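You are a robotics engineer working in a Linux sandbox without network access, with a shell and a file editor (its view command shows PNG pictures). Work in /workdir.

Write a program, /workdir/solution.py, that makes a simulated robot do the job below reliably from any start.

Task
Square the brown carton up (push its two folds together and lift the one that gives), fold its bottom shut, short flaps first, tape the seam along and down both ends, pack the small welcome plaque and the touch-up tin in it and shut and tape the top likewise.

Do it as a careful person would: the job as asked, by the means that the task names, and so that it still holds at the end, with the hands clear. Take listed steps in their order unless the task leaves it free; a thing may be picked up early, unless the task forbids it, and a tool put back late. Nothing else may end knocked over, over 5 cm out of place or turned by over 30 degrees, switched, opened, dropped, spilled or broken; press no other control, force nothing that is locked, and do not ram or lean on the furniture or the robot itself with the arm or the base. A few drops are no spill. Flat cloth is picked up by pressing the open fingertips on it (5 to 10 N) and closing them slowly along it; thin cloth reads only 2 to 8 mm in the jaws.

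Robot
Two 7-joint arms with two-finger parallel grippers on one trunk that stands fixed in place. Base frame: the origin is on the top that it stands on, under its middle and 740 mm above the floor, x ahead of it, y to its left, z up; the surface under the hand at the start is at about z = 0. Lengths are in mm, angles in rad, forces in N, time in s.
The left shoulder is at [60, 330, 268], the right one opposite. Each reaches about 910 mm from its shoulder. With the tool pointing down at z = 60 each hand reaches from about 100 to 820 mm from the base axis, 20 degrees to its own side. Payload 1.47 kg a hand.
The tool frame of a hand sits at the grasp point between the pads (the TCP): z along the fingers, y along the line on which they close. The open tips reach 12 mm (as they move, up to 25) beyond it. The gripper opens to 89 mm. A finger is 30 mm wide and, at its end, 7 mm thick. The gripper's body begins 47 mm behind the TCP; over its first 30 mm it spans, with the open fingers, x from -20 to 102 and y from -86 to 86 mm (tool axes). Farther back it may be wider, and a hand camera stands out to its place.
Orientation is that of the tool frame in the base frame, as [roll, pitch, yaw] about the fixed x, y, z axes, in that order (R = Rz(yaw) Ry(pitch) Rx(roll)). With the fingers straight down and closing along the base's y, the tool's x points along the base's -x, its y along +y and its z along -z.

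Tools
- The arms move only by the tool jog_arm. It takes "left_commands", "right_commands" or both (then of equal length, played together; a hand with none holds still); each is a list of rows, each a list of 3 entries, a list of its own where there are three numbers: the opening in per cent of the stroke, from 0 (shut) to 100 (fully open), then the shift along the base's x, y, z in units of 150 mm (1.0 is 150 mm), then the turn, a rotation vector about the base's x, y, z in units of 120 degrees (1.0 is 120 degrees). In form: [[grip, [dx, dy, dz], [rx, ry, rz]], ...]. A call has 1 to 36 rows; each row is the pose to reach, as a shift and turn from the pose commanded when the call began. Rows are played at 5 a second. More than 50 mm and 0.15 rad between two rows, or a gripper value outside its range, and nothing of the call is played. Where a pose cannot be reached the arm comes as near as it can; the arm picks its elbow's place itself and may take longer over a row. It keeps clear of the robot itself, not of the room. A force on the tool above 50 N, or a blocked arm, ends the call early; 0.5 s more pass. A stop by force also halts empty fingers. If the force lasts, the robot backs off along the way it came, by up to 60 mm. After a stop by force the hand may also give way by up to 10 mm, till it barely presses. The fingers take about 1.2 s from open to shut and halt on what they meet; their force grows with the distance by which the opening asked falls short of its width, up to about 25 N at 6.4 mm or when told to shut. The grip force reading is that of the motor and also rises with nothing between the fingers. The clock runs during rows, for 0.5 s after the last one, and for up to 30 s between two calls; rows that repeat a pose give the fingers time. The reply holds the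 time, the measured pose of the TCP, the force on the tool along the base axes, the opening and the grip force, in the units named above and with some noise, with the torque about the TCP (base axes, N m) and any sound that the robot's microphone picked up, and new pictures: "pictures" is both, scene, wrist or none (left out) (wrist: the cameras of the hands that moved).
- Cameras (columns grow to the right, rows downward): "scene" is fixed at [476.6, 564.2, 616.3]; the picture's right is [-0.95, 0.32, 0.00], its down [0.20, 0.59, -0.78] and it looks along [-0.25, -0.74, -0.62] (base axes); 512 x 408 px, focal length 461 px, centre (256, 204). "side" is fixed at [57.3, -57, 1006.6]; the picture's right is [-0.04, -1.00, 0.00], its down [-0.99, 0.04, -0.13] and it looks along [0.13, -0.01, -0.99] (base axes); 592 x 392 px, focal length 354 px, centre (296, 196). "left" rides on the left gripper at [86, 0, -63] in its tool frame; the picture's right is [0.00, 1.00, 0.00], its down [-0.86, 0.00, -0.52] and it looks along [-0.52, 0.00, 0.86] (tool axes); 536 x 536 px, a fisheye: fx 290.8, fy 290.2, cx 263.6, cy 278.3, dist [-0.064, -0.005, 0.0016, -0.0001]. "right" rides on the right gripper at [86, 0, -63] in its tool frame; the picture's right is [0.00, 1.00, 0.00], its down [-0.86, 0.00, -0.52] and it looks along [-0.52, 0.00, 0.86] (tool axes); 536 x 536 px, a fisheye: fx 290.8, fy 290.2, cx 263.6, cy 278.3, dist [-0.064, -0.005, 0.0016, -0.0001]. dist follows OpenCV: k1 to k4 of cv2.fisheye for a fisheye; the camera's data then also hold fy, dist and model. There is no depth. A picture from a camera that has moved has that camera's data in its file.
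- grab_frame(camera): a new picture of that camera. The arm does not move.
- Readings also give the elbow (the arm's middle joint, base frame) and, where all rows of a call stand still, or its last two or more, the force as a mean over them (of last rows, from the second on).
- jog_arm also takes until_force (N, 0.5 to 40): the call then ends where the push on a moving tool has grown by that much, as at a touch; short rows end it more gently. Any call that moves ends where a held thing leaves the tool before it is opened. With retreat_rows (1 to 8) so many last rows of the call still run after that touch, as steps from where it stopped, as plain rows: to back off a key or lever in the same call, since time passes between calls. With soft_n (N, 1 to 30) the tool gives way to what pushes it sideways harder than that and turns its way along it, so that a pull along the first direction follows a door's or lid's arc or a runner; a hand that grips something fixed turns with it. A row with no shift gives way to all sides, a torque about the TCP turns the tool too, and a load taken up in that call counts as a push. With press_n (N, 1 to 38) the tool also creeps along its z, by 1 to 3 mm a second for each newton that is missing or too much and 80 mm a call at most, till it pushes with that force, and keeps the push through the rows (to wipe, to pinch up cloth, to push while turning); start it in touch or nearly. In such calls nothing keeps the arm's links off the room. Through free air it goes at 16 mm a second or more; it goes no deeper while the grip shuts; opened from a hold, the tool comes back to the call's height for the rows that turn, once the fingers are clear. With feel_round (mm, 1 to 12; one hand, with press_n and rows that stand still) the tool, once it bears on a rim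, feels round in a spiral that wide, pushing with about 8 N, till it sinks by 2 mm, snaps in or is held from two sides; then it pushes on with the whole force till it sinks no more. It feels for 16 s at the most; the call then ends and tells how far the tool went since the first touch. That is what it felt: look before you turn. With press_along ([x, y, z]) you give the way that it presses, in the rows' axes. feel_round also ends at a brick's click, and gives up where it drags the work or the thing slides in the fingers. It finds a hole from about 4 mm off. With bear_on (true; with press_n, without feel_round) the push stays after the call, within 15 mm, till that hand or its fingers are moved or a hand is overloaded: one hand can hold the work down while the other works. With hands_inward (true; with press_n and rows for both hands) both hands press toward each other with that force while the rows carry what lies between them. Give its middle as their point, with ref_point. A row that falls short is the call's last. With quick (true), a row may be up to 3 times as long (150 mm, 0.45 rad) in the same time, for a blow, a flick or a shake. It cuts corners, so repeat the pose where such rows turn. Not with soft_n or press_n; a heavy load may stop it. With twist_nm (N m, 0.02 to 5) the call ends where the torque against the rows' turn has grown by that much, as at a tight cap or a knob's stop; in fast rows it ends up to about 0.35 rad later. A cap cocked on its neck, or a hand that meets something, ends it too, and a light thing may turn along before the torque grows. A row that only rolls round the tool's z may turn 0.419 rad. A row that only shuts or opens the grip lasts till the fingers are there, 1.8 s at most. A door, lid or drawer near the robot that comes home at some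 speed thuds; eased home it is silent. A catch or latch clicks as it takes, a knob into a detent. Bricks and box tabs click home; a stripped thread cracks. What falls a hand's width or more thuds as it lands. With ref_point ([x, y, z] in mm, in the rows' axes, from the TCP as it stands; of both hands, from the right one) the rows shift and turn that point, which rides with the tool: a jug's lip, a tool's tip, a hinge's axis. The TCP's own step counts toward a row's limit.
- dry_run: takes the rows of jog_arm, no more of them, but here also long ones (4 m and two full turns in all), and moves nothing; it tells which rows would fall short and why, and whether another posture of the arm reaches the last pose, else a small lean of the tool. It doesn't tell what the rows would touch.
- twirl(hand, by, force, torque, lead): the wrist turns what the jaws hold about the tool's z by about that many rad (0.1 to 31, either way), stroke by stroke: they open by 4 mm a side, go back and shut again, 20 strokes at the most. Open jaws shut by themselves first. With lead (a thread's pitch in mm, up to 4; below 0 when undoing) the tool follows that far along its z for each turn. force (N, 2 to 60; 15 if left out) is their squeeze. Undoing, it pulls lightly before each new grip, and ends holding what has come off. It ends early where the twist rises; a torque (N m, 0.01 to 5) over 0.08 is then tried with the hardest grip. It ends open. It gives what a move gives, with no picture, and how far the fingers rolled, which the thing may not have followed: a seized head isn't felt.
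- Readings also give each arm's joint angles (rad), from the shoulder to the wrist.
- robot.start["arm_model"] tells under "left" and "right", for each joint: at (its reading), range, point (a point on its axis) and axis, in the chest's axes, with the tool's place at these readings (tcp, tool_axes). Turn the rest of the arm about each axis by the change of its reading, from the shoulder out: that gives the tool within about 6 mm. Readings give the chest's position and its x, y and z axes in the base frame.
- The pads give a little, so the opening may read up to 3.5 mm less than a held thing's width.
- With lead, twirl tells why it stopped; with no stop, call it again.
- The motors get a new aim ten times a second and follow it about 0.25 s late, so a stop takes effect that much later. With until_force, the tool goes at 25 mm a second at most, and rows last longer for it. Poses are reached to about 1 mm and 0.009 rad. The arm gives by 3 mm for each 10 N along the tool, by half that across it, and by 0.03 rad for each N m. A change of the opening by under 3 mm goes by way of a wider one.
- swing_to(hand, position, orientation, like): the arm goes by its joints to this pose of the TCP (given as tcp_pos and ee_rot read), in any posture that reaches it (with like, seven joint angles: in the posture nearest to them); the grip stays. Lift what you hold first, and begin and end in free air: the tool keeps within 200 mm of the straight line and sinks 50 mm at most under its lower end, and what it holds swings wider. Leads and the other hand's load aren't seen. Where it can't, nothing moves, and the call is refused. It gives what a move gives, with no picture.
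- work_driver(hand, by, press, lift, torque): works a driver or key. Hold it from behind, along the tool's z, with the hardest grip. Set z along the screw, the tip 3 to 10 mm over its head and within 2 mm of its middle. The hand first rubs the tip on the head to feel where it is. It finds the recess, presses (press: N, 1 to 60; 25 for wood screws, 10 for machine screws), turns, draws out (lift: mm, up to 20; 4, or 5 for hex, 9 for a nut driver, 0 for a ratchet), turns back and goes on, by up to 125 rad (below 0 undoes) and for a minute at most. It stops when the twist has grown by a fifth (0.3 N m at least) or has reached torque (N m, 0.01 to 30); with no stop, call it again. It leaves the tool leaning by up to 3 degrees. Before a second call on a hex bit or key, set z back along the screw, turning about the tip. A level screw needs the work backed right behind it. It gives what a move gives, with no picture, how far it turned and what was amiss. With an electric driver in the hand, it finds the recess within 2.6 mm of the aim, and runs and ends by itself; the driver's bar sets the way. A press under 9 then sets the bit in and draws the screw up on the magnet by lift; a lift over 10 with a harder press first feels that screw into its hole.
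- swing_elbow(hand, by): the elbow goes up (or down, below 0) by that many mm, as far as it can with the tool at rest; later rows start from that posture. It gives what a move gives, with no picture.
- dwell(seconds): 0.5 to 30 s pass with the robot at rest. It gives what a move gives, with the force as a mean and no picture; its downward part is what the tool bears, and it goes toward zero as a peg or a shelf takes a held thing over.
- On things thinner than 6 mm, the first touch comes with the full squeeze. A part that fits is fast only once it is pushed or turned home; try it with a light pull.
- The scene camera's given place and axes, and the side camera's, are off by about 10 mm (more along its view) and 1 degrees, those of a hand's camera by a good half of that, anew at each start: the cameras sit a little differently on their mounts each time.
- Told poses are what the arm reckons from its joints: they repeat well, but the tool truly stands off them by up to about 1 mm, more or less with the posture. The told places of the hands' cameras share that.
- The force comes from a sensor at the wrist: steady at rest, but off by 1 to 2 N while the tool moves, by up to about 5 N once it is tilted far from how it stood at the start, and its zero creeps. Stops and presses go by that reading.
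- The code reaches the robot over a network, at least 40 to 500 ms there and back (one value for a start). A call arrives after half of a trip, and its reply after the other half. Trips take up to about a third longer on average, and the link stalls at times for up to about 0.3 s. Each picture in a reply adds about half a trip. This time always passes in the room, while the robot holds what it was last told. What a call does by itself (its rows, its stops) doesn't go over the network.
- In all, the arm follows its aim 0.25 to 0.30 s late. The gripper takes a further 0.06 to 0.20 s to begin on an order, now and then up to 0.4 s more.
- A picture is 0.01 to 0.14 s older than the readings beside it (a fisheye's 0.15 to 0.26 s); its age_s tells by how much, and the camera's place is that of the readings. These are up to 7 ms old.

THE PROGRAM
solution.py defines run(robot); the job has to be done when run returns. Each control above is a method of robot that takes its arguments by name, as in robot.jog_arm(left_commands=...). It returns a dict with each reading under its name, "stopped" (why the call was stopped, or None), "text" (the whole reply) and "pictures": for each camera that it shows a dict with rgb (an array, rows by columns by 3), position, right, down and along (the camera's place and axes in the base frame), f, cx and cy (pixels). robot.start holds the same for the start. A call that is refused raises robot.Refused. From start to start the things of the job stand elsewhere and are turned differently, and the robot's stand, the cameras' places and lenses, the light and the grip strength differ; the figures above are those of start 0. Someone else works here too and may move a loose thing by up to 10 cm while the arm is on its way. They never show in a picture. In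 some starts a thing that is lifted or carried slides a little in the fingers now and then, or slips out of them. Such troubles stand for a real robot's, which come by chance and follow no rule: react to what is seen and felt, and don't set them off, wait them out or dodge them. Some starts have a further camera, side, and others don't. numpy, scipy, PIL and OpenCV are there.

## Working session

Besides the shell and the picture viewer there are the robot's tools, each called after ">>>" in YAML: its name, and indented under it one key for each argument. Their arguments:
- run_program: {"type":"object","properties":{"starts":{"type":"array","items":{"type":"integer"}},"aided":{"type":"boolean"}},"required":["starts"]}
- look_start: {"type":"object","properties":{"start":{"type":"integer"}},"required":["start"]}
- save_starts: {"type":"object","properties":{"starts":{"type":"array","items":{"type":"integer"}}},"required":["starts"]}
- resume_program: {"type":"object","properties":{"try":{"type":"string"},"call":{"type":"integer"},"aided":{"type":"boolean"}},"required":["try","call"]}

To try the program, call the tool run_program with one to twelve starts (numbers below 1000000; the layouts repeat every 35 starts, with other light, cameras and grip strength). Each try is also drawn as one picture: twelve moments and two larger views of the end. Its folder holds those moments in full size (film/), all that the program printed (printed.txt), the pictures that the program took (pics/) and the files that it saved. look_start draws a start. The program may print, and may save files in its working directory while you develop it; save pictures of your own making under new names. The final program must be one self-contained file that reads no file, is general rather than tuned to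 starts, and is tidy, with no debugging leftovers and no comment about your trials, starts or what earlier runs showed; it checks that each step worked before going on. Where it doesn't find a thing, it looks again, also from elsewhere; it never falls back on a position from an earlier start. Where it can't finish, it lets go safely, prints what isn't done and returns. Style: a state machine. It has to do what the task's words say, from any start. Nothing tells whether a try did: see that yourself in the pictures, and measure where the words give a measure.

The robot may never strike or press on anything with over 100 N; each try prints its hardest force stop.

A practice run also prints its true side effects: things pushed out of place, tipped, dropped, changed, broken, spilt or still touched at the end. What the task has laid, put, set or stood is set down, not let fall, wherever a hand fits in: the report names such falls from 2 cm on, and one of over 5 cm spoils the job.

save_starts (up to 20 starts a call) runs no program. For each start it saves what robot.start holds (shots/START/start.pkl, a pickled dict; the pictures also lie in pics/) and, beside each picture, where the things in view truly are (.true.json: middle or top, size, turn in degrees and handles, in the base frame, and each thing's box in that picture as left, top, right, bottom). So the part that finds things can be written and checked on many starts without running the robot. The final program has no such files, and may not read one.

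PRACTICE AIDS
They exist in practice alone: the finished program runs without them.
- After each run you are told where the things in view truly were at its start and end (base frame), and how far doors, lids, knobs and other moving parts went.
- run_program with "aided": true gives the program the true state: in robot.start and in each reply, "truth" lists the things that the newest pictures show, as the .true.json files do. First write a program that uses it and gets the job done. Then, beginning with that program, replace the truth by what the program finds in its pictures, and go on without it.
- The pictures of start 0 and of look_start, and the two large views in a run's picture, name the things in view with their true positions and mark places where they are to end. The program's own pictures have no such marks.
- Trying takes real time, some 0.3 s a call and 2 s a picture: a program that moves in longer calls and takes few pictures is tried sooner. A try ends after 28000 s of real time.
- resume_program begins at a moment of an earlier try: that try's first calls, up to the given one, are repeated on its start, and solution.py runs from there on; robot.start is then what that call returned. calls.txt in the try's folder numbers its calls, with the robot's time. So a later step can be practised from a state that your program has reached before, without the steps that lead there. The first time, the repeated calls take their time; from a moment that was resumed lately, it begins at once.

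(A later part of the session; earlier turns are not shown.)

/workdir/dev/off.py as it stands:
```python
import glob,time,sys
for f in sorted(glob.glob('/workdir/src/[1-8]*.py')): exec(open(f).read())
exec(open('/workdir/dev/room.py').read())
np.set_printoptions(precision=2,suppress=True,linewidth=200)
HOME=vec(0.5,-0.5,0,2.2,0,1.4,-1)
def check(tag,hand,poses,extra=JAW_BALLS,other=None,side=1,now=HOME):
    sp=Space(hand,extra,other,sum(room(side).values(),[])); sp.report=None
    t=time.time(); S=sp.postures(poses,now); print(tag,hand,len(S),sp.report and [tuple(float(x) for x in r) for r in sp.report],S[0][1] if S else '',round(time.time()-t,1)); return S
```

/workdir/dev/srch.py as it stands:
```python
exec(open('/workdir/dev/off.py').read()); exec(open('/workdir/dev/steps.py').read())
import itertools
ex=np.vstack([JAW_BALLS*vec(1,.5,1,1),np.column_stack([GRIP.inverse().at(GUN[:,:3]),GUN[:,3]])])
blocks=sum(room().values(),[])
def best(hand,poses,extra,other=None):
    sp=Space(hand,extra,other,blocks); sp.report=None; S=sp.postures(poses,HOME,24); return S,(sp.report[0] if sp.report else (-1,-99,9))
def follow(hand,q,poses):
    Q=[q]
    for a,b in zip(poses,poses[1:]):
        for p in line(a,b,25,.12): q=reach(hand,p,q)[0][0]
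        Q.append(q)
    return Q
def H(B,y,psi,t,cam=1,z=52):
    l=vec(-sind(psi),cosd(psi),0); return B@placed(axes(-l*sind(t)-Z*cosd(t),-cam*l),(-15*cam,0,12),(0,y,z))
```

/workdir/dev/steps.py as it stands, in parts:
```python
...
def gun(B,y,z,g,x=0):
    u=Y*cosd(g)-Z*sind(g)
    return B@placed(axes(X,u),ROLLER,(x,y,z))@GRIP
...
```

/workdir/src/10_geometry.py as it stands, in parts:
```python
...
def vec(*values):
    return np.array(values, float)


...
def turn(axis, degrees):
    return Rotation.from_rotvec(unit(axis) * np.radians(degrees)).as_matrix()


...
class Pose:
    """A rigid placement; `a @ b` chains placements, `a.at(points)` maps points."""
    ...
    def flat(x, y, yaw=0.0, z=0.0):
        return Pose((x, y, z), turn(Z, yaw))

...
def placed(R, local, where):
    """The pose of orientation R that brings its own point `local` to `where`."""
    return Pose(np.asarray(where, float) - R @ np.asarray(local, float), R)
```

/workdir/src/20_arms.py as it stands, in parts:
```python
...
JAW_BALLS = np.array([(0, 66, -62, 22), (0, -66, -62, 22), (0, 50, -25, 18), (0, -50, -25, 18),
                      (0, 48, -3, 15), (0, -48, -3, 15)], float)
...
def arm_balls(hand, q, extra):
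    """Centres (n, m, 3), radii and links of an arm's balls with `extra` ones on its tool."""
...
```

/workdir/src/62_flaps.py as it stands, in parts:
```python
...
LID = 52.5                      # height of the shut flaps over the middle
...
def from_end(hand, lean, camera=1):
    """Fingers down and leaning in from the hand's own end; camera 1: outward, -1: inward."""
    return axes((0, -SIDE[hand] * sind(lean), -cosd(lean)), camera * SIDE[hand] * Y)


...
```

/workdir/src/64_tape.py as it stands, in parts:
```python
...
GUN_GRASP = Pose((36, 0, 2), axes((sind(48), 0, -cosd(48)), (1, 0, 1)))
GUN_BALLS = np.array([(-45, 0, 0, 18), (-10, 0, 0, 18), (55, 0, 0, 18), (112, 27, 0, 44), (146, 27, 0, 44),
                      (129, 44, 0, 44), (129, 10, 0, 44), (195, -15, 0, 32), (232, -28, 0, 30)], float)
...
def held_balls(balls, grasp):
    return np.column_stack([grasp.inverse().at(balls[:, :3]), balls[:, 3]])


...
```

```bash
cd /workdir && cat > /tmp/s.py <<'E'
exec(open('/workdir/dev/srch.py').read())
GRIP=GUN_GRASP
ex=np.vstack([JAW_BALLS*vec(1,.5,1,1),held_balls(GUN_BALLS,GUN_GRASP)])
for bx,by,a in ((205,-35,2),):
  RR={}
  for zc in (137,52.5):
    B=Pose.flat(bx,by,-a,zc)
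    P=[gun(B,*k) for k in ((155,-8,99),(136,-8,99),(136,60,98),(116,65,95),(88,65,85),(60,65,78),(20,65,70),(-130,65,55),(-136,20,44),(-136,-8,44),(-190,60,75))]
    S,r=best(Rr,P,ex)
    Q=follow(Rr,S[0][1],P); c,rad,_=arm_balls(Rr,np.array(Q[1:7]),ex); other=(c.reshape(1,-1,3),np.tile(rad,6)); o1=(c[:3].reshape(1,-1,3),np.tile(rad,3))
    for psi,t in itertools.product((45,55,65),(25,35)):
        R=turn(Z,psi)@from_end(L,t)
        for p,o in (((-15,30,0),o1),((-15,0,0),o1),((-30,15,0),o1),((-95,100,25),other),((-85,120,25),other)):
            _,r=best(L,[B@placed(R,(15,0,12),vec(*p)+LID*Z)],JAW_BALLS,o); RR.setdefault((psi,t),[]).append(f'{r[0]:.1f}/{r[1]}')
  for k,v in RR.items(): print(k,*v)
E
python3 /tmp/s.py
```

```text
(45, 25) 0.4/2 0.4/6 0.3/12 0.5/-3 0.5/-15 0.6/2 0.7/29 0.7/12 0.5/-3 0.4/-15
(45, 35) 0.7/-14 0.3/18 0.3/3 0.5/5 0.5/-6 0.5/-10 0.6/12 0.3/-4 0.4/5 0.3/-6
(55, 25) 0.4/-5 0.5/-10 0.4/-2 0.3/7 0.6/-4 0.7/-5 0.7/9 0.7/4 0.5/0 0.5/-4
(55, 35) 0.3/-14 0.4/6 0.4/1 0.5/10 0.5/6 0.6/-14 0.4/14 0.3/2 0.4/10 0.4/6
(65, 25) 0.4/-9 0.5/6 0.5/7 0.4/19 0.3/7 0.7/-9 0.5/3 0.4/5 0.2/19 0.5/2
(65, 35) 0.4/-13 0.5/1 0.5/-4 0.6/11 0.5/11 0.3/-13 0.5/1 0.4/-4 0.5/11 0.4/11
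```

```bash
cd /workdir && ls -la . src dev && wc -l src/* dev/*.py && cat dev/b.sh
```

```text
.:
total 84
drwxr-xr-x  9 agent agent  4096 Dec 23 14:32 .
drwxr-xr-x 22 root  root   4096 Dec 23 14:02 ..
drwxr-xr-x  2 agent agent  4096 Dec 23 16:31 __pycache__
drwxr-xr-x  2 agent agent  4096 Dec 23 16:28 dev
drwxr-xr-x  2 agent agent  4096 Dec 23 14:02 pics
drwxr-xr-x 35 agent agent  4096 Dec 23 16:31 runs
drwxr-xr-x 37 agent agent  4096 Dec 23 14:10 shots
-rw-r--r--  1 agent agent 45949 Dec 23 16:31 solution.py
drwxr-xr-x  2 agent agent  4096 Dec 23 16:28 src
drwxr-xr-x  3 agent agent  4096 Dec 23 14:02 start0

dev:
total 192
drwxr-xr-x 2 agent agent  4096 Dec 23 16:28 .
drwxr-xr-x 9 agent agent  4096 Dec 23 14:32 ..
-rwxr-xr-x 1 agent agent   114 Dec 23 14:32 b.sh
-rw-r--r-- 1 agent agent  2145 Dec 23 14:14 cam.py
-rw-r--r-- 1 agent agent  4383 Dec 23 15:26 dbg.py
-rw-r--r-- 1 agent agent  1001 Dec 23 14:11 e1.py
-rw-r--r-- 1 agent agent   742 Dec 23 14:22 e2.py
-rw-r--r-- 1 agent agent   704 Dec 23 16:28 e3.py
-rw-r--r-- 1 agent agent   502 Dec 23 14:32 e4.py
-rw-r--r-- 1 agent agent  1058 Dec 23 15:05 e5.py
-rw-r--r-- 1 agent agent  1485 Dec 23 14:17 kin.py
-rw-r--r-- 1 agent agent  1395 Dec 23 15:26 l.py
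-rwxr-xr-x 1 agent agent   112 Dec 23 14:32 l.sh
-rw-r--r-- 1 agent agent  3842 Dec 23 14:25 lib0.py
-rw-r--r-- 1 agent agent  2816 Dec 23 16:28 mock.py
-rw-r--r-- 1 agent agent   854 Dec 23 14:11 mont.py
-rw-r--r-- 1 agent agent   562 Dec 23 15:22 off.py
-rw-r--r-- 1 agent agent   396 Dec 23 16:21 room.py
-rw-r--r-- 1 agent agent   710 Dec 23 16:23 srch.py
-rw-r--r-- 1 agent agent  8227 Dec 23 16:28 steps.py
-rw-r--r-- 1 agent agent   672 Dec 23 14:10 summ.py
-rw-r--r-- 1 agent agent 92662 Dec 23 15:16 truth.pkl
-rw-r--r-- 1 agent agent   817 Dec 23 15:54 v.py

src:
total 52
drwxr-xr-x 2 agent agent 4096 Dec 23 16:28 .
drwxr-xr-x 9 agent agent 4096 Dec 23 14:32 ..
-rw-r--r-- 1 agent agent 2871 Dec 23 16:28 10_geometry.py
-rw-r--r-- 1 agent agent 9702 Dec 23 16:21 20_arms.py
-rw-r--r-- 1 agent agent 7243 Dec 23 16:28 30_rig.py
-rw-r--r-- 1 agent agent  565 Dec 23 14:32 40_view.py
-rw-r--r-- 1 agent agent 5384 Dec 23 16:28 62_flaps.py
-rw-r--r-- 1 agent agent 6474 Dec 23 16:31 64_tape.py
  111 src/10_geometry.py
  201 src/20_arms.py
  149 src/30_rig.py
   14 src/40_view.py
  109 src/62_flaps.py
  119 src/64_tape.py
   37 dev/cam.py
   71 dev/dbg.py
   21 dev/e1.py
   13 dev/e2.py
   12 dev/e3.py
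   10 dev/e4.py
   18 dev/e5.py
   30 dev/kin.py
   28 dev/l.py
   70 dev/lib0.py
   41 dev/mock.py
   15 dev/mont.py
    8 dev/off.py
    5 dev/room.py
   14 dev/srch.py
  122 dev/steps.py
   11 dev/summ.py
   13 dev/v.py
 1242 total
#!/bin/bash
cd /workdir; cat src/[1-8]*.py dev/dbg.py "$@" > solution.py; python3 -m py_compile solution.py; date
```

```bash
cd /workdir && cat src/10_geometry.py src/20_arms.py
```

```text
import cv2
import numpy as np
from scipy import ndimage, optimize
from scipy.spatial.transform import Rotation

X, Y, Z = np.eye(3)
HANDS = LEFT, RIGHT = "left", "right"
SIDE = {LEFT: 1, RIGHT: -1}
OTHER = {LEFT: RIGHT, RIGHT: LEFT}


class Trouble(Exception):
    """A step did not work."""


def need(condition, complaint):
    if not condition:
        raise Trouble(complaint)


# ---------------------------------------------------------------- geometry

def vec(*values):
    return np.array(values, float)


def norm(v):
    return np.linalg.norm(v, axis=-1)


def unit(v):
    v = np.asarray(v, float)
    return v / norm(v)[..., None]


def sind(degrees):
    return np.sin(np.radians(degrees))


def cosd(degrees):
    return np.cos(np.radians(degrees))


def wrap(degrees, period=360):
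    return (degrees + period / 2) % period - period / 2


def turn(axis, degrees):
    return Rotation.from_rotvec(unit(axis) * np.radians(degrees)).as_matrix()


def rotvec(matrix):
    return Rotation.from_matrix(matrix).as_rotvec()


def axes(z, x):
    """The orientation with this z whose x lies as near to the given x as it can."""
    z = unit(z)
    x = unit(np.asarray(x, float) - z * np.dot(x, z))
    return np.column_stack([x, np.cross(z, x), z])


class Pose:
    """A rigid placement; `a @ b` chains placements, `a.at(points)` maps points."""

    def __init__(self, p=(0, 0, 0), R=np.eye(3)):
        self.p, self.R = np.array(p, float), np.array(R, float)

    @staticmethod
    def flat(x, y, yaw=0.0, z=0.0):
        return Pose((x, y, z), turn(Z, yaw))

    @property
    def yaw(self):
        return np.degrees(np.arctan2(self.R[1, 0], self.R[0, 0]))

    def __matmul__(self, other):
        return Pose(self.at(other.p), self.R @ other.R)

    def at(self, points):
        return np.asarray(points, float) @ self.R.T + self.p

    def inverse(self):
        return Pose(-self.R.T @ self.p, self.R.T)

    def shifted(self, by):
        return Pose(self.p + by, self.R)

    def turned(self, R, about):
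        return Pose(about + R @ (self.p - about), R @ self.R)

    def gap(self, other):
        return norm(other.p - self.p), norm(rotvec(other.R @ self.R.T))

    def toward(self, other, share):
        part = Rotation.from_rotvec(share * rotvec(other.R @ self.R.T)).as_matrix()
        return Pose(self.p + share * (other.p - self.p), part @ self.R)


def line(start, end, step=35.0, step_turn=0.13):
    """Poses after `start` up to `end`, no farther apart than the steps."""
    way, angle = start.gap(end)
    count = int(max(1, np.ceil(way / step), np.ceil(angle / step_turn)))
    return [start.toward(end, k / count) for k in range(1, count + 1)]


def placed(R, local, where):
    """The pose of orientation R that brings its own point `local` to `where`."""
    return Pose(np.asarray(where, float) - R @ np.asarray(local, float), R)


# ---------------------------------------------------------------- the arms' shape and reach

LOW = vec(-3.054, -2.024, -3.054, -0.052, -3.054, -1.658, -3.054)
HIGH = vec(3.054, 2.059, 3.054, 3.159, 3.054, 3.106, 3.054)
LINKS = ((0, 0, 268), (-90, 0, 0), (90, 0, 293), (90, 52.5, 0),
         (90, 77.5, 342.5), (90, 0, 0), (-90, 76, 247))      # twist, length, offset
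# Balls that cover an arm: link, centre in that link's frame, radius.
BALLS = np.array([
    (0, 0, 0, -45, 58), (0, 0, 45, -10, 58), (1, 0, -20, 85, 55), (1, 0, -85, 65, 58),
    (1, 0, -150, 15, 56), (2, 5, 0, -85, 52), (2, 40, 0, -20, 58), (2, 52, -45, 0, 52),
    (3, 10, -10, 75, 52), (3, 50, -60, 55, 55), (3, 77, -115, 10, 52),
    (4, 0, 0, -175, 48), (4, 0, 15, -120, 48), (4, 0, 55, -70, 42), (4, 0, 65, 0, 48),
    (5, 0, 0, 0, 48), (5, 40, 0, 0, 52), (6, 0, 0, -250, 44), (6, 0, 0, -205, 44),
    (6, 0, 0, -160, 46), (6, 0, 22, -115, 40), (6, 0, -22, -115, 40), (6, 0, 26, -70, 34),
    (6, 0, -26, -70, 34), (6, -42, 0, -98, 27), (6, 52, 0, -103, 16), (6, 88, 0, -78, 22),
    (6, 0, 0, -20, 22), (6, 0, 0, 8, 17)], float)
JAW_BALLS = np.array([(0, 66, -62, 22), (0, -66, -62, 22), (0, 50, -25, 18), (0, -50, -25, 18),
                      (0, 48, -3, 15), (0, -48, -3, 15)], float)
CAMERA = Pose((86, 0, -63), turn(Y, -31.1))     # z: its view; x: up in its picture


def joint_signs(hand):
    """The left arm is the mirror image of the right one."""
    return vec(-SIDE[hand], 1, -SIDE[hand], -1, -SIDE[hand], 1, -SIDE[hand])


def link_frames(hand, q):
    """Origins (n, 7, 3) and axes (n, 7, 3, 3) of the links; the last is the tool."""
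    angles = np.atleast_2d(q) * joint_signs(hand) + vec(0, 0, 0, np.pi, 0, 0, 0)
    count = len(angles)
    origins, frames = np.empty((count, 7, 3)), np.empty((count, 7, 3, 3))
    p = np.tile(vec(60, 330 * SIDE[hand], 0), (count, 1))
    x, y, z = (np.tile(axis, (count, 1)) for axis in (X, Y, Z))
    cosines, sines = np.cos(angles), np.sin(angles)
    for k, (twist, length, offset) in enumerate(LINKS):
        if twist:
            y, z = (z, -y) if twist > 0 else (-z, y)
        p = p + length * x + offset * z
        c, s = cosines[:, k, None], sines[:, k, None]
        x, y = c * x + s * y, c * y - s * x
        origins[:, k] = p
        frames[:, k, :, 0], frames[:, k, :, 1], frames[:, k, :, 2] = x, y, z
    return origins, frames


def tool_pose(hand, q):
    origins, frames = link_frames(hand, q)
    return Pose(origins[0, 6], frames[0, 6])


def reach(hand, pose, q, rounds=6, ease=0.0):
    """Moves each posture in q to the tool pose; gives them and which got there."""
    q = np.atleast_2d(q).astype(float)
    for k in range(rounds + 1):
        origins, frames = link_frames(hand, q)
        error = np.hstack([(pose.p - origins[:, 6]) / 300,
                           rotvec(pose.R @ frames[:, 6].transpose(0, 2, 1))])
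        there = norm(error) < 2e-3
        if k == rounds or (there.all() and not ease):
            return q, there
        spin = frames[..., 2] * joint_signs(hand)[:, None]
        slope = np.concatenate([np.cross(spin, origins[:, 6:] - origins) / 300, spin], 2)
        jacobian = slope.transpose(0, 2, 1)
        inverse = slope @ np.linalg.inv(jacobian @ slope + 1e-3 * np.eye(6))
        step = inverse @ error[..., None]
        if ease and k < rounds - 5:
            strain = ((2 * q - HIGH - LOW) / (HIGH - LOW)) ** 5
            step -= ease * (np.eye(7) - inverse @ jacobian) @ strain[..., None]
        step = step[..., 0]
        step *= np.minimum(1, 0.5 / (np.abs(step).max(1, keepdims=True) + 1e-9))
        q = np.clip(q + step, LOW, HIGH)


def joint_room(q):
    return np.minimum(q - LOW, HIGH - q).min(-1)


def arm_balls(hand, q, extra):
    """Centres (n, m, 3), radii and links of an arm's balls with `extra` ones on its tool."""
    balls = np.vstack([BALLS, np.column_stack([np.full(len(extra), 6), extra])])
    links = balls[:, 0].astype(int)
    if hand == "left":
        balls[np.isin(links, (0, 2, 4)), 2] *= -1
        balls[np.isin(links, (1, 3, 5)), 3] *= -1
    origins, frames = link_frames(hand, q)
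    centres = origins[:, links] + np.einsum("nmij,mj->nmi", frames[:, links], balls[:, 1:4])
    return centres, balls[:, 4], links


class Block:
    """A box to keep clear of, between two corners in the frame `pose`."""

    def __init__(self, corner, opposite, pose=Pose()):
        corner, opposite = vec(*corner), vec(*opposite)
        self.to_local = (pose @ Pose((corner + opposite) / 2)).inverse()
        self.half = np.abs(opposite - corner) / 2

    def distance(self, points):
        over = np.abs(self.to_local.at(points)) - self.half
        return norm(np.maximum(over, 0)) + np.minimum(over.max(-1), 0)


MAST = [Block((-110, -32, 0), (65, 32, 118)), Block((-130, -70, 720), (45, 70, 900))]


def post_distance(points, x, y, height, radius):
    above = np.maximum(points[..., 2] - height, 0)
    return np.sqrt((points[..., 0] - x) ** 2 + (points[..., 1] - y) ** 2 + above ** 2) - radius


def ball_gaps(centres, radii, other_centres, other_radii):
    apart = norm(centres[:, :, None] - other_centres[:, None])
    return (apart - radii[:, None] - other_radii).min((1, 2))


class Space:
    """The free space of one arm: what it carries, the other arm and the room."""

    def __init__(self, hand, extra, other, blocks):
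        self.hand, self.extra, self.other, self.blocks = hand, extra, other, blocks

    def clearance(self, q):
        centres, radii, links = arm_balls(self.hand, q, self.extra)
        side = SIDE[self.hand]
        gaps = [post_distance(centres, 0, 0, 1200, 28), post_distance(centres, 0, 0, 30, 52),
                post_distance(centres, 60, -330 * side, 200, 58)]
        gaps += [block.distance(centres) for block in MAST + self.blocks]
        least = (np.min(gaps, 0) - radii)[:, links > 0].min(1)
        far = links >= 4
        own_foot = post_distance(centres[:, far], 60, 330 * side, 200, 58) - np.maximum(radii[far], 35)
        least = np.minimum(least, own_foot.min(1))
        bulky = radii > 21
        least = np.minimum(least, (centres[:, bulky, 2] - radii[bulky]).min(1) + 20)
        number = np.arange(len(links))
        for outer, inner, slack in ((number >= 13, links <= 1, 15), (number >= len(BALLS), links <= 3, 0),
                                    (links == 6, links <= 3, 15)):
            least = np.minimum(least, slack + ball_gaps(centres[:, outer], radii[outer],
                                                        centres[:, inner], radii[inner]))
        if self.other is not None:
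            least = np.minimum(least, ball_gaps(centres[:, links > 1], radii[links > 1], *self.other))
        return least

    def postures(self, poses, now, seeds=40):
        """(merit, posture) at the first pose from which the arm follows them all, best first."""
        random = np.random.default_rng(0)
        q = np.vstack([now, now + random.normal(0, 0.5, (seeds // 4, 7)),
                       random.uniform(LOW, HIGH, (seeds, 7)) * 0.8])
        q, there = reach(self.hand, poses[0], np.clip(q, LOW, HIGH), rounds=35, ease=0.15)
        first = q = q[there]
        if not len(q):
            return []
        room, clear, haste = joint_room(q), self.clearance(q), np.zeros(len(q))
        for start, end in zip(poses, poses[1:]):
            for pose in line(start, end, 25, 0.12):
                moved, there = reach(self.hand, pose, q)
                haste = np.maximum(haste, np.abs(moved - q).max(1))
                q = moved
                room = np.where(there, np.minimum(room, joint_room(q)), -1)
                clear = np.minimum(clear, self.clearance(q))
        merit = (4 * np.minimum(room, 0.45) + np.minimum(clear, 45) / 20 - 3 * np.maximum(haste - 0.2, 0)
                 - 0.2 * norm(first - now))
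        usable = (room > 0.06) & (clear > 0) & (haste < 0.7)
        self.report = [(round(room[k], 2), round(clear[k]), round(haste[k], 2)) for k in np.argsort(-merit)[:2]]
        return [(merit[k], first[k]) for k in np.argsort(-merit) if usable[k]]

    def way(self, start, end):
        """Postures that lead from start to end by straight, free stretches; or None."""
        needs = np.minimum(self.clearance(np.array([start, end])) - 2, 22)

        def free(a, b):
            q = np.linspace(a, b, int(np.abs(b - a).max() / 0.05) + 2)
            need = np.minimum(22, np.minimum(needs[0] + 40 * norm(q - start), needs[1] + 40 * norm(q - end)))
            return (self.clearance(q) >= need).all()

        if free(start, end):
            return [end]
        random = np.random.default_rng(1)
        trees = [[start]], [[end]]
        for attempt in range(700):
            spread = 0.3 + attempt / 250
            aim = start + random.random() * (end - start) + random.normal(0, spread, 7)
            aim = np.clip(aim, LOW + 0.15, HIGH - 0.15)
            if self.clearance(aim)[0] < 25:
                continue
            joined = []
            for tree in trees:
                nearest = sorted(tree, key=lambda path: norm(path[-1] - aim) + 0.3 * len(path))[:2]
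                path = next((path for path in nearest if free(path[-1], aim)), None)
                if path is not None:
                    tree.append(path + [aim])
                    joined.append(path)
            if len(joined) == 2:
                path, short = joined[0][1:] + [aim] + joined[1][::-1], [start]
                while path:
                    k = next(k for k in range(len(path) - 1, -1, -1) if k == 0 or free(short[-1], path[k]))
                    short.append(path[k])
                    path = path[k + 1:]
                return short[1:]
        return None
```

```bash
cd /workdir && cat src/30_rig.py src/40_view.py
```

```text
# ---------------------------------------------------------------- moving the robot

class Rig:
    """The robot's controls in terms of poses, with what has to be kept clear of."""

    def __init__(self, robot):
        self.robot, self.reply = robot, robot.start
        self.aim = {hand: self.pose(hand) for hand in HANDS}
        self.grip = {hand: min(100.0, self.width(hand) / 0.888) for hand in HANDS}
        self.load = {hand: np.zeros((0, 4)) for hand in HANDS}
        self.blocks = {}
        self.sounds = []

    def note(self, reply):
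        self.reply = reply
        for told in reply["text"].splitlines():
            if told.startswith("heard:"):
                self.sounds += [sound.strip() for sound in told[6:].split(",")]

    def pose(self, hand):
        R = Rotation.from_euler("xyz", self.reply[hand + "_ee_rot"]).as_matrix()
        return Pose(self.reply[hand + "_tcp_pos"], R)

    def joints(self, hand):
        return vec(*self.reply[hand + "_joint angles"])

    def width(self, hand):
        return self.reply[hand + "_gripper_width"]

    def force(self, hand):
        return vec(*self.reply.get(hand + "_mean force", self.reply[hand + "_force"]))

    def picture(self, camera):
        return View(self.robot.grab_frame(camera=camera)["pictures"][camera])

    def tool_balls(self, hand):
        jaws = JAW_BALLS * vec(1, 0.3 + 0.007 * self.grip[hand], 1, 1)
        return np.vstack([jaws, self.load[hand]])

    def space(self, hand, ignore=(), alone=False):
        other = OTHER[hand]
        centres, radii, _ = arm_balls(other, self.joints(other), self.tool_balls(other))
        blocks = [block for name, some in self.blocks.items() if name not in ignore for block in some]
        return Space(hand, self.tool_balls(hand), None if alone else (centres, radii), blocks)

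    def play(self, paths, grips=None, **options):
        """Plays lists of poses, one a hand; tells whether they ran to their end."""
        self.grip.update(grips or {})
        lead = max(len(line(self.aim[hand], path[0], 45, 0.145)) for hand, path in paths.items())
        paths = {hand: [self.aim[hand].toward(path[0], k / lead) for k in range(1, lead)] + path
                 for hand, path in paths.items()}
        count = max(len(path) for path in paths.values())
        for first in range(0, count, 36):
            rows, parts = {}, {}
            for hand, path in paths.items():
                start = self.aim[hand]
                part = [path[min(k, len(path) - 1)] for k in range(first, min(first + 36, count))]
                rows[hand + "_commands"] = [
                    [float(self.grip[hand]), ((pose.p - start.p) / 150).tolist(),
                     (rotvec(pose.R @ start.R.T) / np.radians(120)).tolist()] for pose in part]
                parts[hand], self.aim[hand] = [start] + part, part[-1]
            self.note(self.robot.jog_arm(**rows, **options))
            astray = [hand for hand in paths if self.reply["stopped"]
                      or np.any(np.array(self.aim[hand].gap(self.pose(hand))) > (16, 0.12))]
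            for hand in astray:
                self.aim[hand] = now = self.pose(hand)
                if "on the row's line" in self.reply["text"]:
                    way = [pose for a, b in zip(parts[hand], parts[hand][1:]) for pose in line(a, b, 0.3, 0.003)]
                    self.aim[hand] = min(way, key=lambda pose: np.dot(pose.gap(now), (1, 20)))
            if astray:
                return False
        return True

    def move(self, hand, *poses, step=35.0, grip=None, **options):
        """One hand goes straight from pose to pose."""
        path = [self.aim[hand]]
        for pose in poses:
            path += line(path[-1], pose, step)
        return self.play({hand: path[1:]}, None if grip is None else {hand: grip}, **options)

    def move_both(self, poses, step=35.0, grips=None, **options):
        count = max(len(line(self.aim[hand], pose, step)) for hand, pose in poses.items())
        return self.play({hand: [self.aim[hand].toward(pose, k / count) for k in range(1, count + 1)]
                          for hand, pose in poses.items()}, grips, **options)

    def shift(self, hand, by, **options):
        return self.move(hand, self.aim[hand].shifted(by), **options)

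    def set_grip(self, hand, opening):
        self.play({hand: [self.aim[hand]]}, {hand: opening})

    def set_grips(self, left, right):
        if (left, right) != (self.grip[LEFT], self.grip[RIGHT]):
            self.move_both(self.aim, grips={LEFT: left, RIGHT: right})

    def bear(self, hand, along, force, zero, farthest=14):
        """Edges on until the hand pushes with this force; tells whether it does."""
        gone = 0
        for _ in range(10):
            lack = force + (self.force(hand) - zero) @ along
            if abs(lack) < 0.15 * force:
                return True
            step = np.clip(lack / 3, -5, 5)
            gone += step
            if gone > farthest:
                break
            self.shift(hand, step * along, step=2.5)
        return False

    def rest(self, seconds=0.5):
        self.note(self.robot.dwell(seconds=seconds))

    def swing(self, hand, q, halvings=2):
        """Goes straight in the joints to posture q, in parts that keep the tool near its chord."""
        start = self.joints(hand)
        tips = link_frames(hand, np.linspace(start, q, 12))[0][:, 6]
        tame = (norm(tips - np.linspace(tips[0], tips[-1], 12)).max() < 120
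                and tips[:, 2].min() > tips[[0, -1], 2].min() - 30)
        if tame:
            pose = tool_pose(hand, q)
            try:
                self.note(self.robot.swing_to(
                    hand=hand, position=pose.p.tolist(), like=q.tolist(),
                    orientation=Rotation.from_matrix(pose.R).as_euler("xyz").tolist()))
            except self.robot.Refused:
                if not halvings:
                    return False
                halvings -= 1
            else:
                self.aim[hand] = self.pose(hand) if self.reply["stopped"] else pose
                return not self.reply["stopped"]
        return self.swing(hand, (start + q) / 2, halvings) and self.swing(hand, q, halvings)

    def travel(self, hand, *courses, ignore=(), alone=False):
        """Goes by a free way to the first pose of one of the courses, in a posture that suits
        its later poses. Earlier courses are preferred. Gives the number of the one taken."""
        along, space, now = self.space(hand, ignore, alone), self.space(hand), self.joints(hand)
        choices = []
        for number, course in enumerate(courses):
            found = [(merit - 0.04 * number, number, q) for merit, q in along.postures(course, now)]
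            choices += [choice for choice in found if space.clearance(choice[2])[0] > -5][:3]
            if choices and max(choice[0] for choice in choices) > 3.7 - 0.06 * number:
                break
        for _, number, q in sorted(choices, key=lambda choice: -choice[0])[:6]:
            way = space.way(self.joints(hand), q)
            if way and all(self.swing(hand, stop) for stop in way):
                return number
        raise Trouble(f"the {hand} arm finds no way to {courses[0][0].p.round()}")

# ---------------------------------------------------------------- pictures

class View:
    """A picture with its camera."""

    def __init__(self, picture):
        self.rgb = np.asarray(picture["rgb"], np.uint8)
        self.eye = vec(*picture["position"])
        self.axes = np.array([picture["right"], picture["down"], picture["along"]], float)
        self.centre = vec(picture["cx"], picture["cy"])
        self.focal = vec(picture["f"], picture.get("fy", picture["f"]))
        self.bend = picture["dist"] if picture.get("model") == "fisheye" else None
```

```bash
cd /workdir && cat src/62_flaps.py src/64_tape.py
```

```text
# ---------------------------------------------------------------- folding the flaps
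# The carton's frame: origin in its middle, y along the seam, z up.

LID = 52.5                      # height of the shut flaps over the middle
SHUT_TIPS = np.array([(x, y, 24.2) for x in (-15, 15) for y in (-6, 6)])


def carton_block(box, top=137):
    return [Block((-89, -124, -140), (89, 124, top), box)]


def from_end(hand, lean, camera=1):
    """Fingers down and leaning in from the hand's own end; camera 1: outward, -1: inward."""
    return axes((0, -SIDE[hand] * sind(lean), -cosd(lean)), camera * SIDE[hand] * Y)


def flap_axes(outward, angle):
    """Along a flap folded by this angle, and its outer normal."""
    return Z * cosd(angle) - outward * sind(angle), outward * cosd(angle) + Z * sind(angle)


def on_flap(R, hinge, outward, angle, radius):
    """The shut fingertips touching the outside of a flap."""
    along, normal = flap_axes(outward, angle)
    tip = SHUT_TIPS.mean(0)
    stand_off = 2 - ((SHUT_TIPS - tip) @ R.T @ normal).min()
    return placed(R, tip, hinge + radius * along + stand_off * normal)


def slide_carton(rig, box, goal, top=137):
    """Takes the standing carton between the open hands, which squares it, and sets it at the goal."""
    def hands(pose, gap, lift=0):
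        return {hand: pose @ placed(from_end(hand, 33), (-15, 0, 12), (0, SIDE[hand] * (124 + gap), 25 + lift))
                for hand in HANDS}

    rig.set_grips(100, 100)
    rig.blocks["carton"] = carton_block(box, top)
    course = [hands(box, 35, 70), hands(box, 25), hands(box, 0), hands(goal, 0), hands(goal, 35, 70)]
    for hand in HANDS:
        rig.travel(hand, [poses[hand] for poses in course], ignore=["carton"], alone=True)
    need(rig.move_both(hands(box, 25)) and rig.move_both(hands(box, -2.5), step=5),
         "the hands were stopped beside the carton")
    way = [hands(pose, -2.5, 2) for pose in line(box, goal, 7, 0.04)] + [hands(goal, -2.5)]
    arrived = rig.play({hand: [poses[hand] for poses in way] for hand in HANDS})
    need(arrived, "the carton was stopped on its way")
    rig.blocks["carton"] = carton_block(goal, top)
    rig.move_both(hands(goal, 25), step=8)
    rig.move_both(hands(goal, 35, 70))


def fold_short_flaps(rig, box, deepest):
    """Folds both short flaps in at once, far past level, since they spring back."""
    def pushing(hand, angle):
        R = from_end(hand, np.interp(angle, (100, 160), (15, 0)))
        return box @ on_flap(R, vec(0, 122 * SIDE[hand], 46.5), SIDE[hand] * Y, angle, 58)

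    def fold(angles, **options):
        return rig.play({hand: [pushing(hand, angle) for angle in angles] for hand in HANDS}, **options)

    rig.set_grips(0, 0)
    rig.blocks["carton"] = carton_block(box)
    for hand in HANDS:
        course = [pushing(hand, angle) for angle in (-25, 60, deepest)]
        rig.travel(hand, [course[0].shifted(50 * Z)] + course, ignore=["carton"], alone=True)
    folded = fold(range(-25, 106, 5)) and fold(range(110, deepest + 1, 4), until_force=10)
    fold(range(110, 49, -10))
    rig.move_both({hand: pushing(hand, 50).shifted(80 * Z) for hand in HANDS})
    need(folded, "a short flap met something")


def fold_long_flaps(rig, box):
    """The left hand turns the far flap in while the right one keeps the short flaps down.
    Still holding the carton by that flap, it lets the right one crease both flaps."""
    def pinching(angle, y=103):
        along, _ = flap_axes(X, angle)
        return box @ Pose(vec(87, y, 50.5) + 64 * along, axes(-Y * cosd(20) - along * sind(20), along))

    def keeping(height):
        return box @ placed(axes(-Z, -X), (0, 0, 12), (-38, 0, height))

    def pushing(side, angle):
        R = axes((0, sind(22), -cosd(22)), -Y)
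        radius = np.interp(angle, (20, 70), (66, 56))
        return box @ on_flap(R, vec(87 * side, 10, 50.5), side * X, angle, radius)

    rig.set_grips(45, 100)
    rig.blocks["carton"] = carton_block(box)
    rig.travel(LEFT, [pinching(0, 175), pinching(0), pinching(62), pinching(62, 175)],
               ignore=["carton"], alone=True)
    over_near, over_far = pushing(-1, -15).shifted(50 * Z), pushing(1, 45).shifted(40 * Z)
    rig.travel(RIGHT, [keeping(175), keeping(44), keeping(175)], ignore=["carton"], alone=True)
    need(rig.move(LEFT, pinching(0), step=15), "the hand was stopped at the long flap")
    rig.set_grip(LEFT, 0)
    need(rig.move(RIGHT, keeping(95)) and rig.move(RIGHT, keeping(43), step=8),
         "the short flaps cannot be held down")
    need(rig.move(LEFT, *[pinching(angle) for angle in range(2, 63, 3)], until_force=18), "a long flap jams")
    rig.move(RIGHT, keeping(175))
    rig.set_grip(RIGHT, 0)
    rig.travel(RIGHT, [over_near, pushing(-1, -15), pushing(-1, 90), over_far, pushing(1, 90)], ignore=["carton"])
    rig.move(RIGHT, pushing(-1, -15))
    need(rig.move(RIGHT, *[pushing(-1, angle) for angle in range(-10, 61, 5)], until_force=18), "a long flap jams")
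    rig.move(RIGHT, *[pushing(-1, angle) for angle in (68, 76, 84, 89, 93, 93, 80, 65, 50, 35)], over_far)
    rig.move(RIGHT, pushing(1, 45), pushing(1, 55), pushing(1, 61))
    rig.set_grip(LEFT, 16)
    rig.move(LEFT, pinching(62, 175), step=12)
    rig.move(RIGHT, *[pushing(1, angle) for angle in (68, 76, 84, 89, 93, 93, 80, 65, 50, 35)], over_far)
    rig.blocks["carton"] = carton_block(box, 118)


# ---------------------------------------------------------------- taping
# The gun's frame: origin in its handle, x toward the roller, y toward the reel, z up as it lies.

ROLLER = vec(235, -32, 0)
ROLLER_RADIUS = 12.5
GUN_GRASP = Pose((36, 0, 2), axes((sind(48), 0, -cosd(48)), (1, 0, 1)))
GUN_BALLS = np.array([(-45, 0, 0, 18), (-10, 0, 0, 18), (55, 0, 0, 18), (112, 27, 0, 44), (146, 27, 0, 44),
                      (129, 44, 0, 44), (129, 10, 0, 44), (195, -15, 0, 32), (232, -28, 0, 30)], float)
LEG = 62                        # how far the roller goes down each end


def held_balls(balls, grasp):
    return np.column_stack([grasp.inverse().at(balls[:, :3]), balls[:, 3]])


class Taper:
    """Runs the gun in the right hand over a carton that the left hand holds.

    A spot is (y, z, pitch): where the roller touches, and how steeply the gun stands."""

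    def __init__(self, rig, box, grasp):
        self.rig, self.box, self.grasp = rig, box, grasp
        self.felt = np.zeros(3)         # where the faces are felt, against where they were thought

    def pose(self, spot, normal, gap=0.0, push=0.0):
        """What the hand must aim at, given how wrist and pads yield under the push."""
        y, z, pitch = spot
        centre = vec(0, y, z) + self.felt + (ROLLER_RADIUS + gap) * normal
        tool = placed(axes(X, Y * cosd(pitch) - Z * sind(pitch)), ROLLER, centre) @ self.grasp
        moment = np.cross(centre - tool.p, push * normal) / 1000
        return self.box @ Pose(tool.p - 0.2 * push * normal, Rotation.from_rotvec(-0.05 * moment).as_matrix() @ tool.R)

    def push(self, normal, zero):
        return (self.rig.force(RIGHT) - zero) @ self.box.R @ normal

    def settle(self, spot, normal, push, zero):
        """Corrects the place of the face until the roller presses as it should."""
        lever = norm(np.cross(self.pose(spot, normal).R @ self.grasp.inverse().at(ROLLER), self.box.R @ normal))
        give = 0.25 + 0.05 * lever ** 2 / 1000
        for _ in range(9):
            excess = self.push(normal, zero) - push
            if -1 < excess < 2:
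                return
            self.felt += np.clip(excess * give, -5, 5) * normal
            need(abs(self.felt @ normal) < 20, "the roller does not meet the carton")
            self.rig.move(RIGHT, self.pose(spot, normal, push=push), step=2)
        raise Trouble("the carton gives way under the roller")

    def roll(self, spots, normal, push):
        """Sets the roller, which hovers over the first spot, on a face and rolls it along."""
        zero = self.rig.force(RIGHT)
        if self.rig.move(RIGHT, self.pose(spots[0], normal, -16), step=2.5, until_force=3.5):
            raise Trouble("the roller does not meet the carton")
        self.felt += normal * ((self.rig.aim[RIGHT].p - self.pose(spots[0], normal).p) @ self.box.R @ normal + 2)
        for start, end in zip(spots[:1] + spots, spots):
            count = int(norm(np.subtract(end, start)) / 6) + 2
            way = [self.pose(spot, normal, push=push) for spot in np.linspace(start, end, count)]
            need(self.rig.play({RIGHT: way}), "the gun was stopped")
            self.settle(end, normal, push, zero)

    def round_edge(self, y, normals, pitches, onto):
        """Lifts the roller just off the carton and takes it round the top edge at y."""
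        way = [self.pose((y, LID, np.interp(share, (0, 1), pitches)), unit(normals[0] * (1 - share) + normals[1] * share), 5)
               for share in np.linspace(0, 1, 5)]
        need(self.rig.move(RIGHT, *way, self.pose(onto, normals[1], 6), step=8), "the gun was stopped")

    def hold(self, pose, force):
        self.rig.travel(LEFT, [pose.shifted(90 * Z), pose], ignore=["carton"])
        zero = self.rig.force(LEFT)
        self.rig.move(LEFT, pose.shifted(55 * Z))
        self.rig.move(LEFT, pose.shifted(-2 * Z), step=6)
        need(self.rig.bear(LEFT, -Z, force, zero) and abs(self.rig.pose(LEFT).p[2] - pose.p[2]) < 5,
             "the flaps do not lie level under the hand")

    def tack(self):
        """Holds both long flaps down and joins them with a short length of tape."""
        rig, spots = self.rig, [(-15, LID, 52), (-70, LID, 52)]
        rig.set_grip(LEFT, 100)
        self.hold(self.box @ placed(from_end(LEFT, 40, -1), (-15, 0, 12), (0, 88, LID)), 18)
        away = self.pose((-130, LID, 60), Z, 95)
        rig.travel(RIGHT, [self.pose(spots[0], Z, 85)] + [self.pose(spot, Z) for spot in spots] + [away],
                   ignore=["carton"])
        rig.move(RIGHT, self.pose(spots[0], Z, 14), step=20)
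        rig.sounds.clear()
        self.roll(spots, Z, 9)
        rig.move(RIGHT, self.pose(spots[1], Z, 20), away, step=15)
        rig.shift(LEFT, 90 * Z, step=10)
        need("rip" in rig.sounds, "no tape came off the gun")

    def strip(self):
        """One length of tape up the left end, along the seam and down the right end."""
        rig = self.rig
        up = [(124, LID - LEG, 99), (124, LID - 30, 99), (124, LID - 3, 99)]
        along = [(116, LID, 92), (60, LID, 78), (-20, LID, 64), (-121, LID, 52)]
        down = [(-124, LID - 9, 42), (-124, LID - 35, 42), (-124, LID - LEG, 42)]
        cut = (-124, LID - LEG, 60)
        away = self.pose((-124, LID + 30, 70), -Y, 75)
        rig.blocks["carton"] = carton_block(self.box, 60)
        rig.set_grip(LEFT, 20)
        corner = turn(Z, 55) @ from_end(LEFT, 42)
        self.hold(self.box @ placed(corner, (15, 0, 24.8), (-71, 88, LID)), 28)
        course = [self.pose(spot, normal) for spots, normal in ((up, Y), (along, Z), (down, -Y)) for spot in spots]
        approach = [self.pose((-40, LID, 64), Z, 50), self.pose((60, LID, 75), Z, 30),
                    self.pose((150, LID, 80), Z, 20), self.pose(up[1], Y, 22), self.pose(up[0], Y, 12)]
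        rig.travel(RIGHT, approach + course + [away], ignore=["carton"])
        rig.move(RIGHT, *approach[1:], step=15)
        rig.sounds.clear()
        self.roll(up, Y, 6.5)
        self.round_edge(124, (Y, Z), (99, 92), along[0])
        self.roll(along, Z, 10)
        self.round_edge(-124, (Z, -Y), (52, 42), down[0])
        self.roll(down, -Y, 6.5)
        whole = "snap" not in rig.sounds
        rig.play({RIGHT: [self.pose(spot, -Y, push=5) for spot in np.linspace(down[-1], cut, 7)]})
        rig.move(RIGHT, self.pose(cut, -Y, 25), self.pose(cut, -Y, 60), away, step=15)
        rig.shift(LEFT, 90 * Z, step=10)
        need(whole, "the tape parted early")
```

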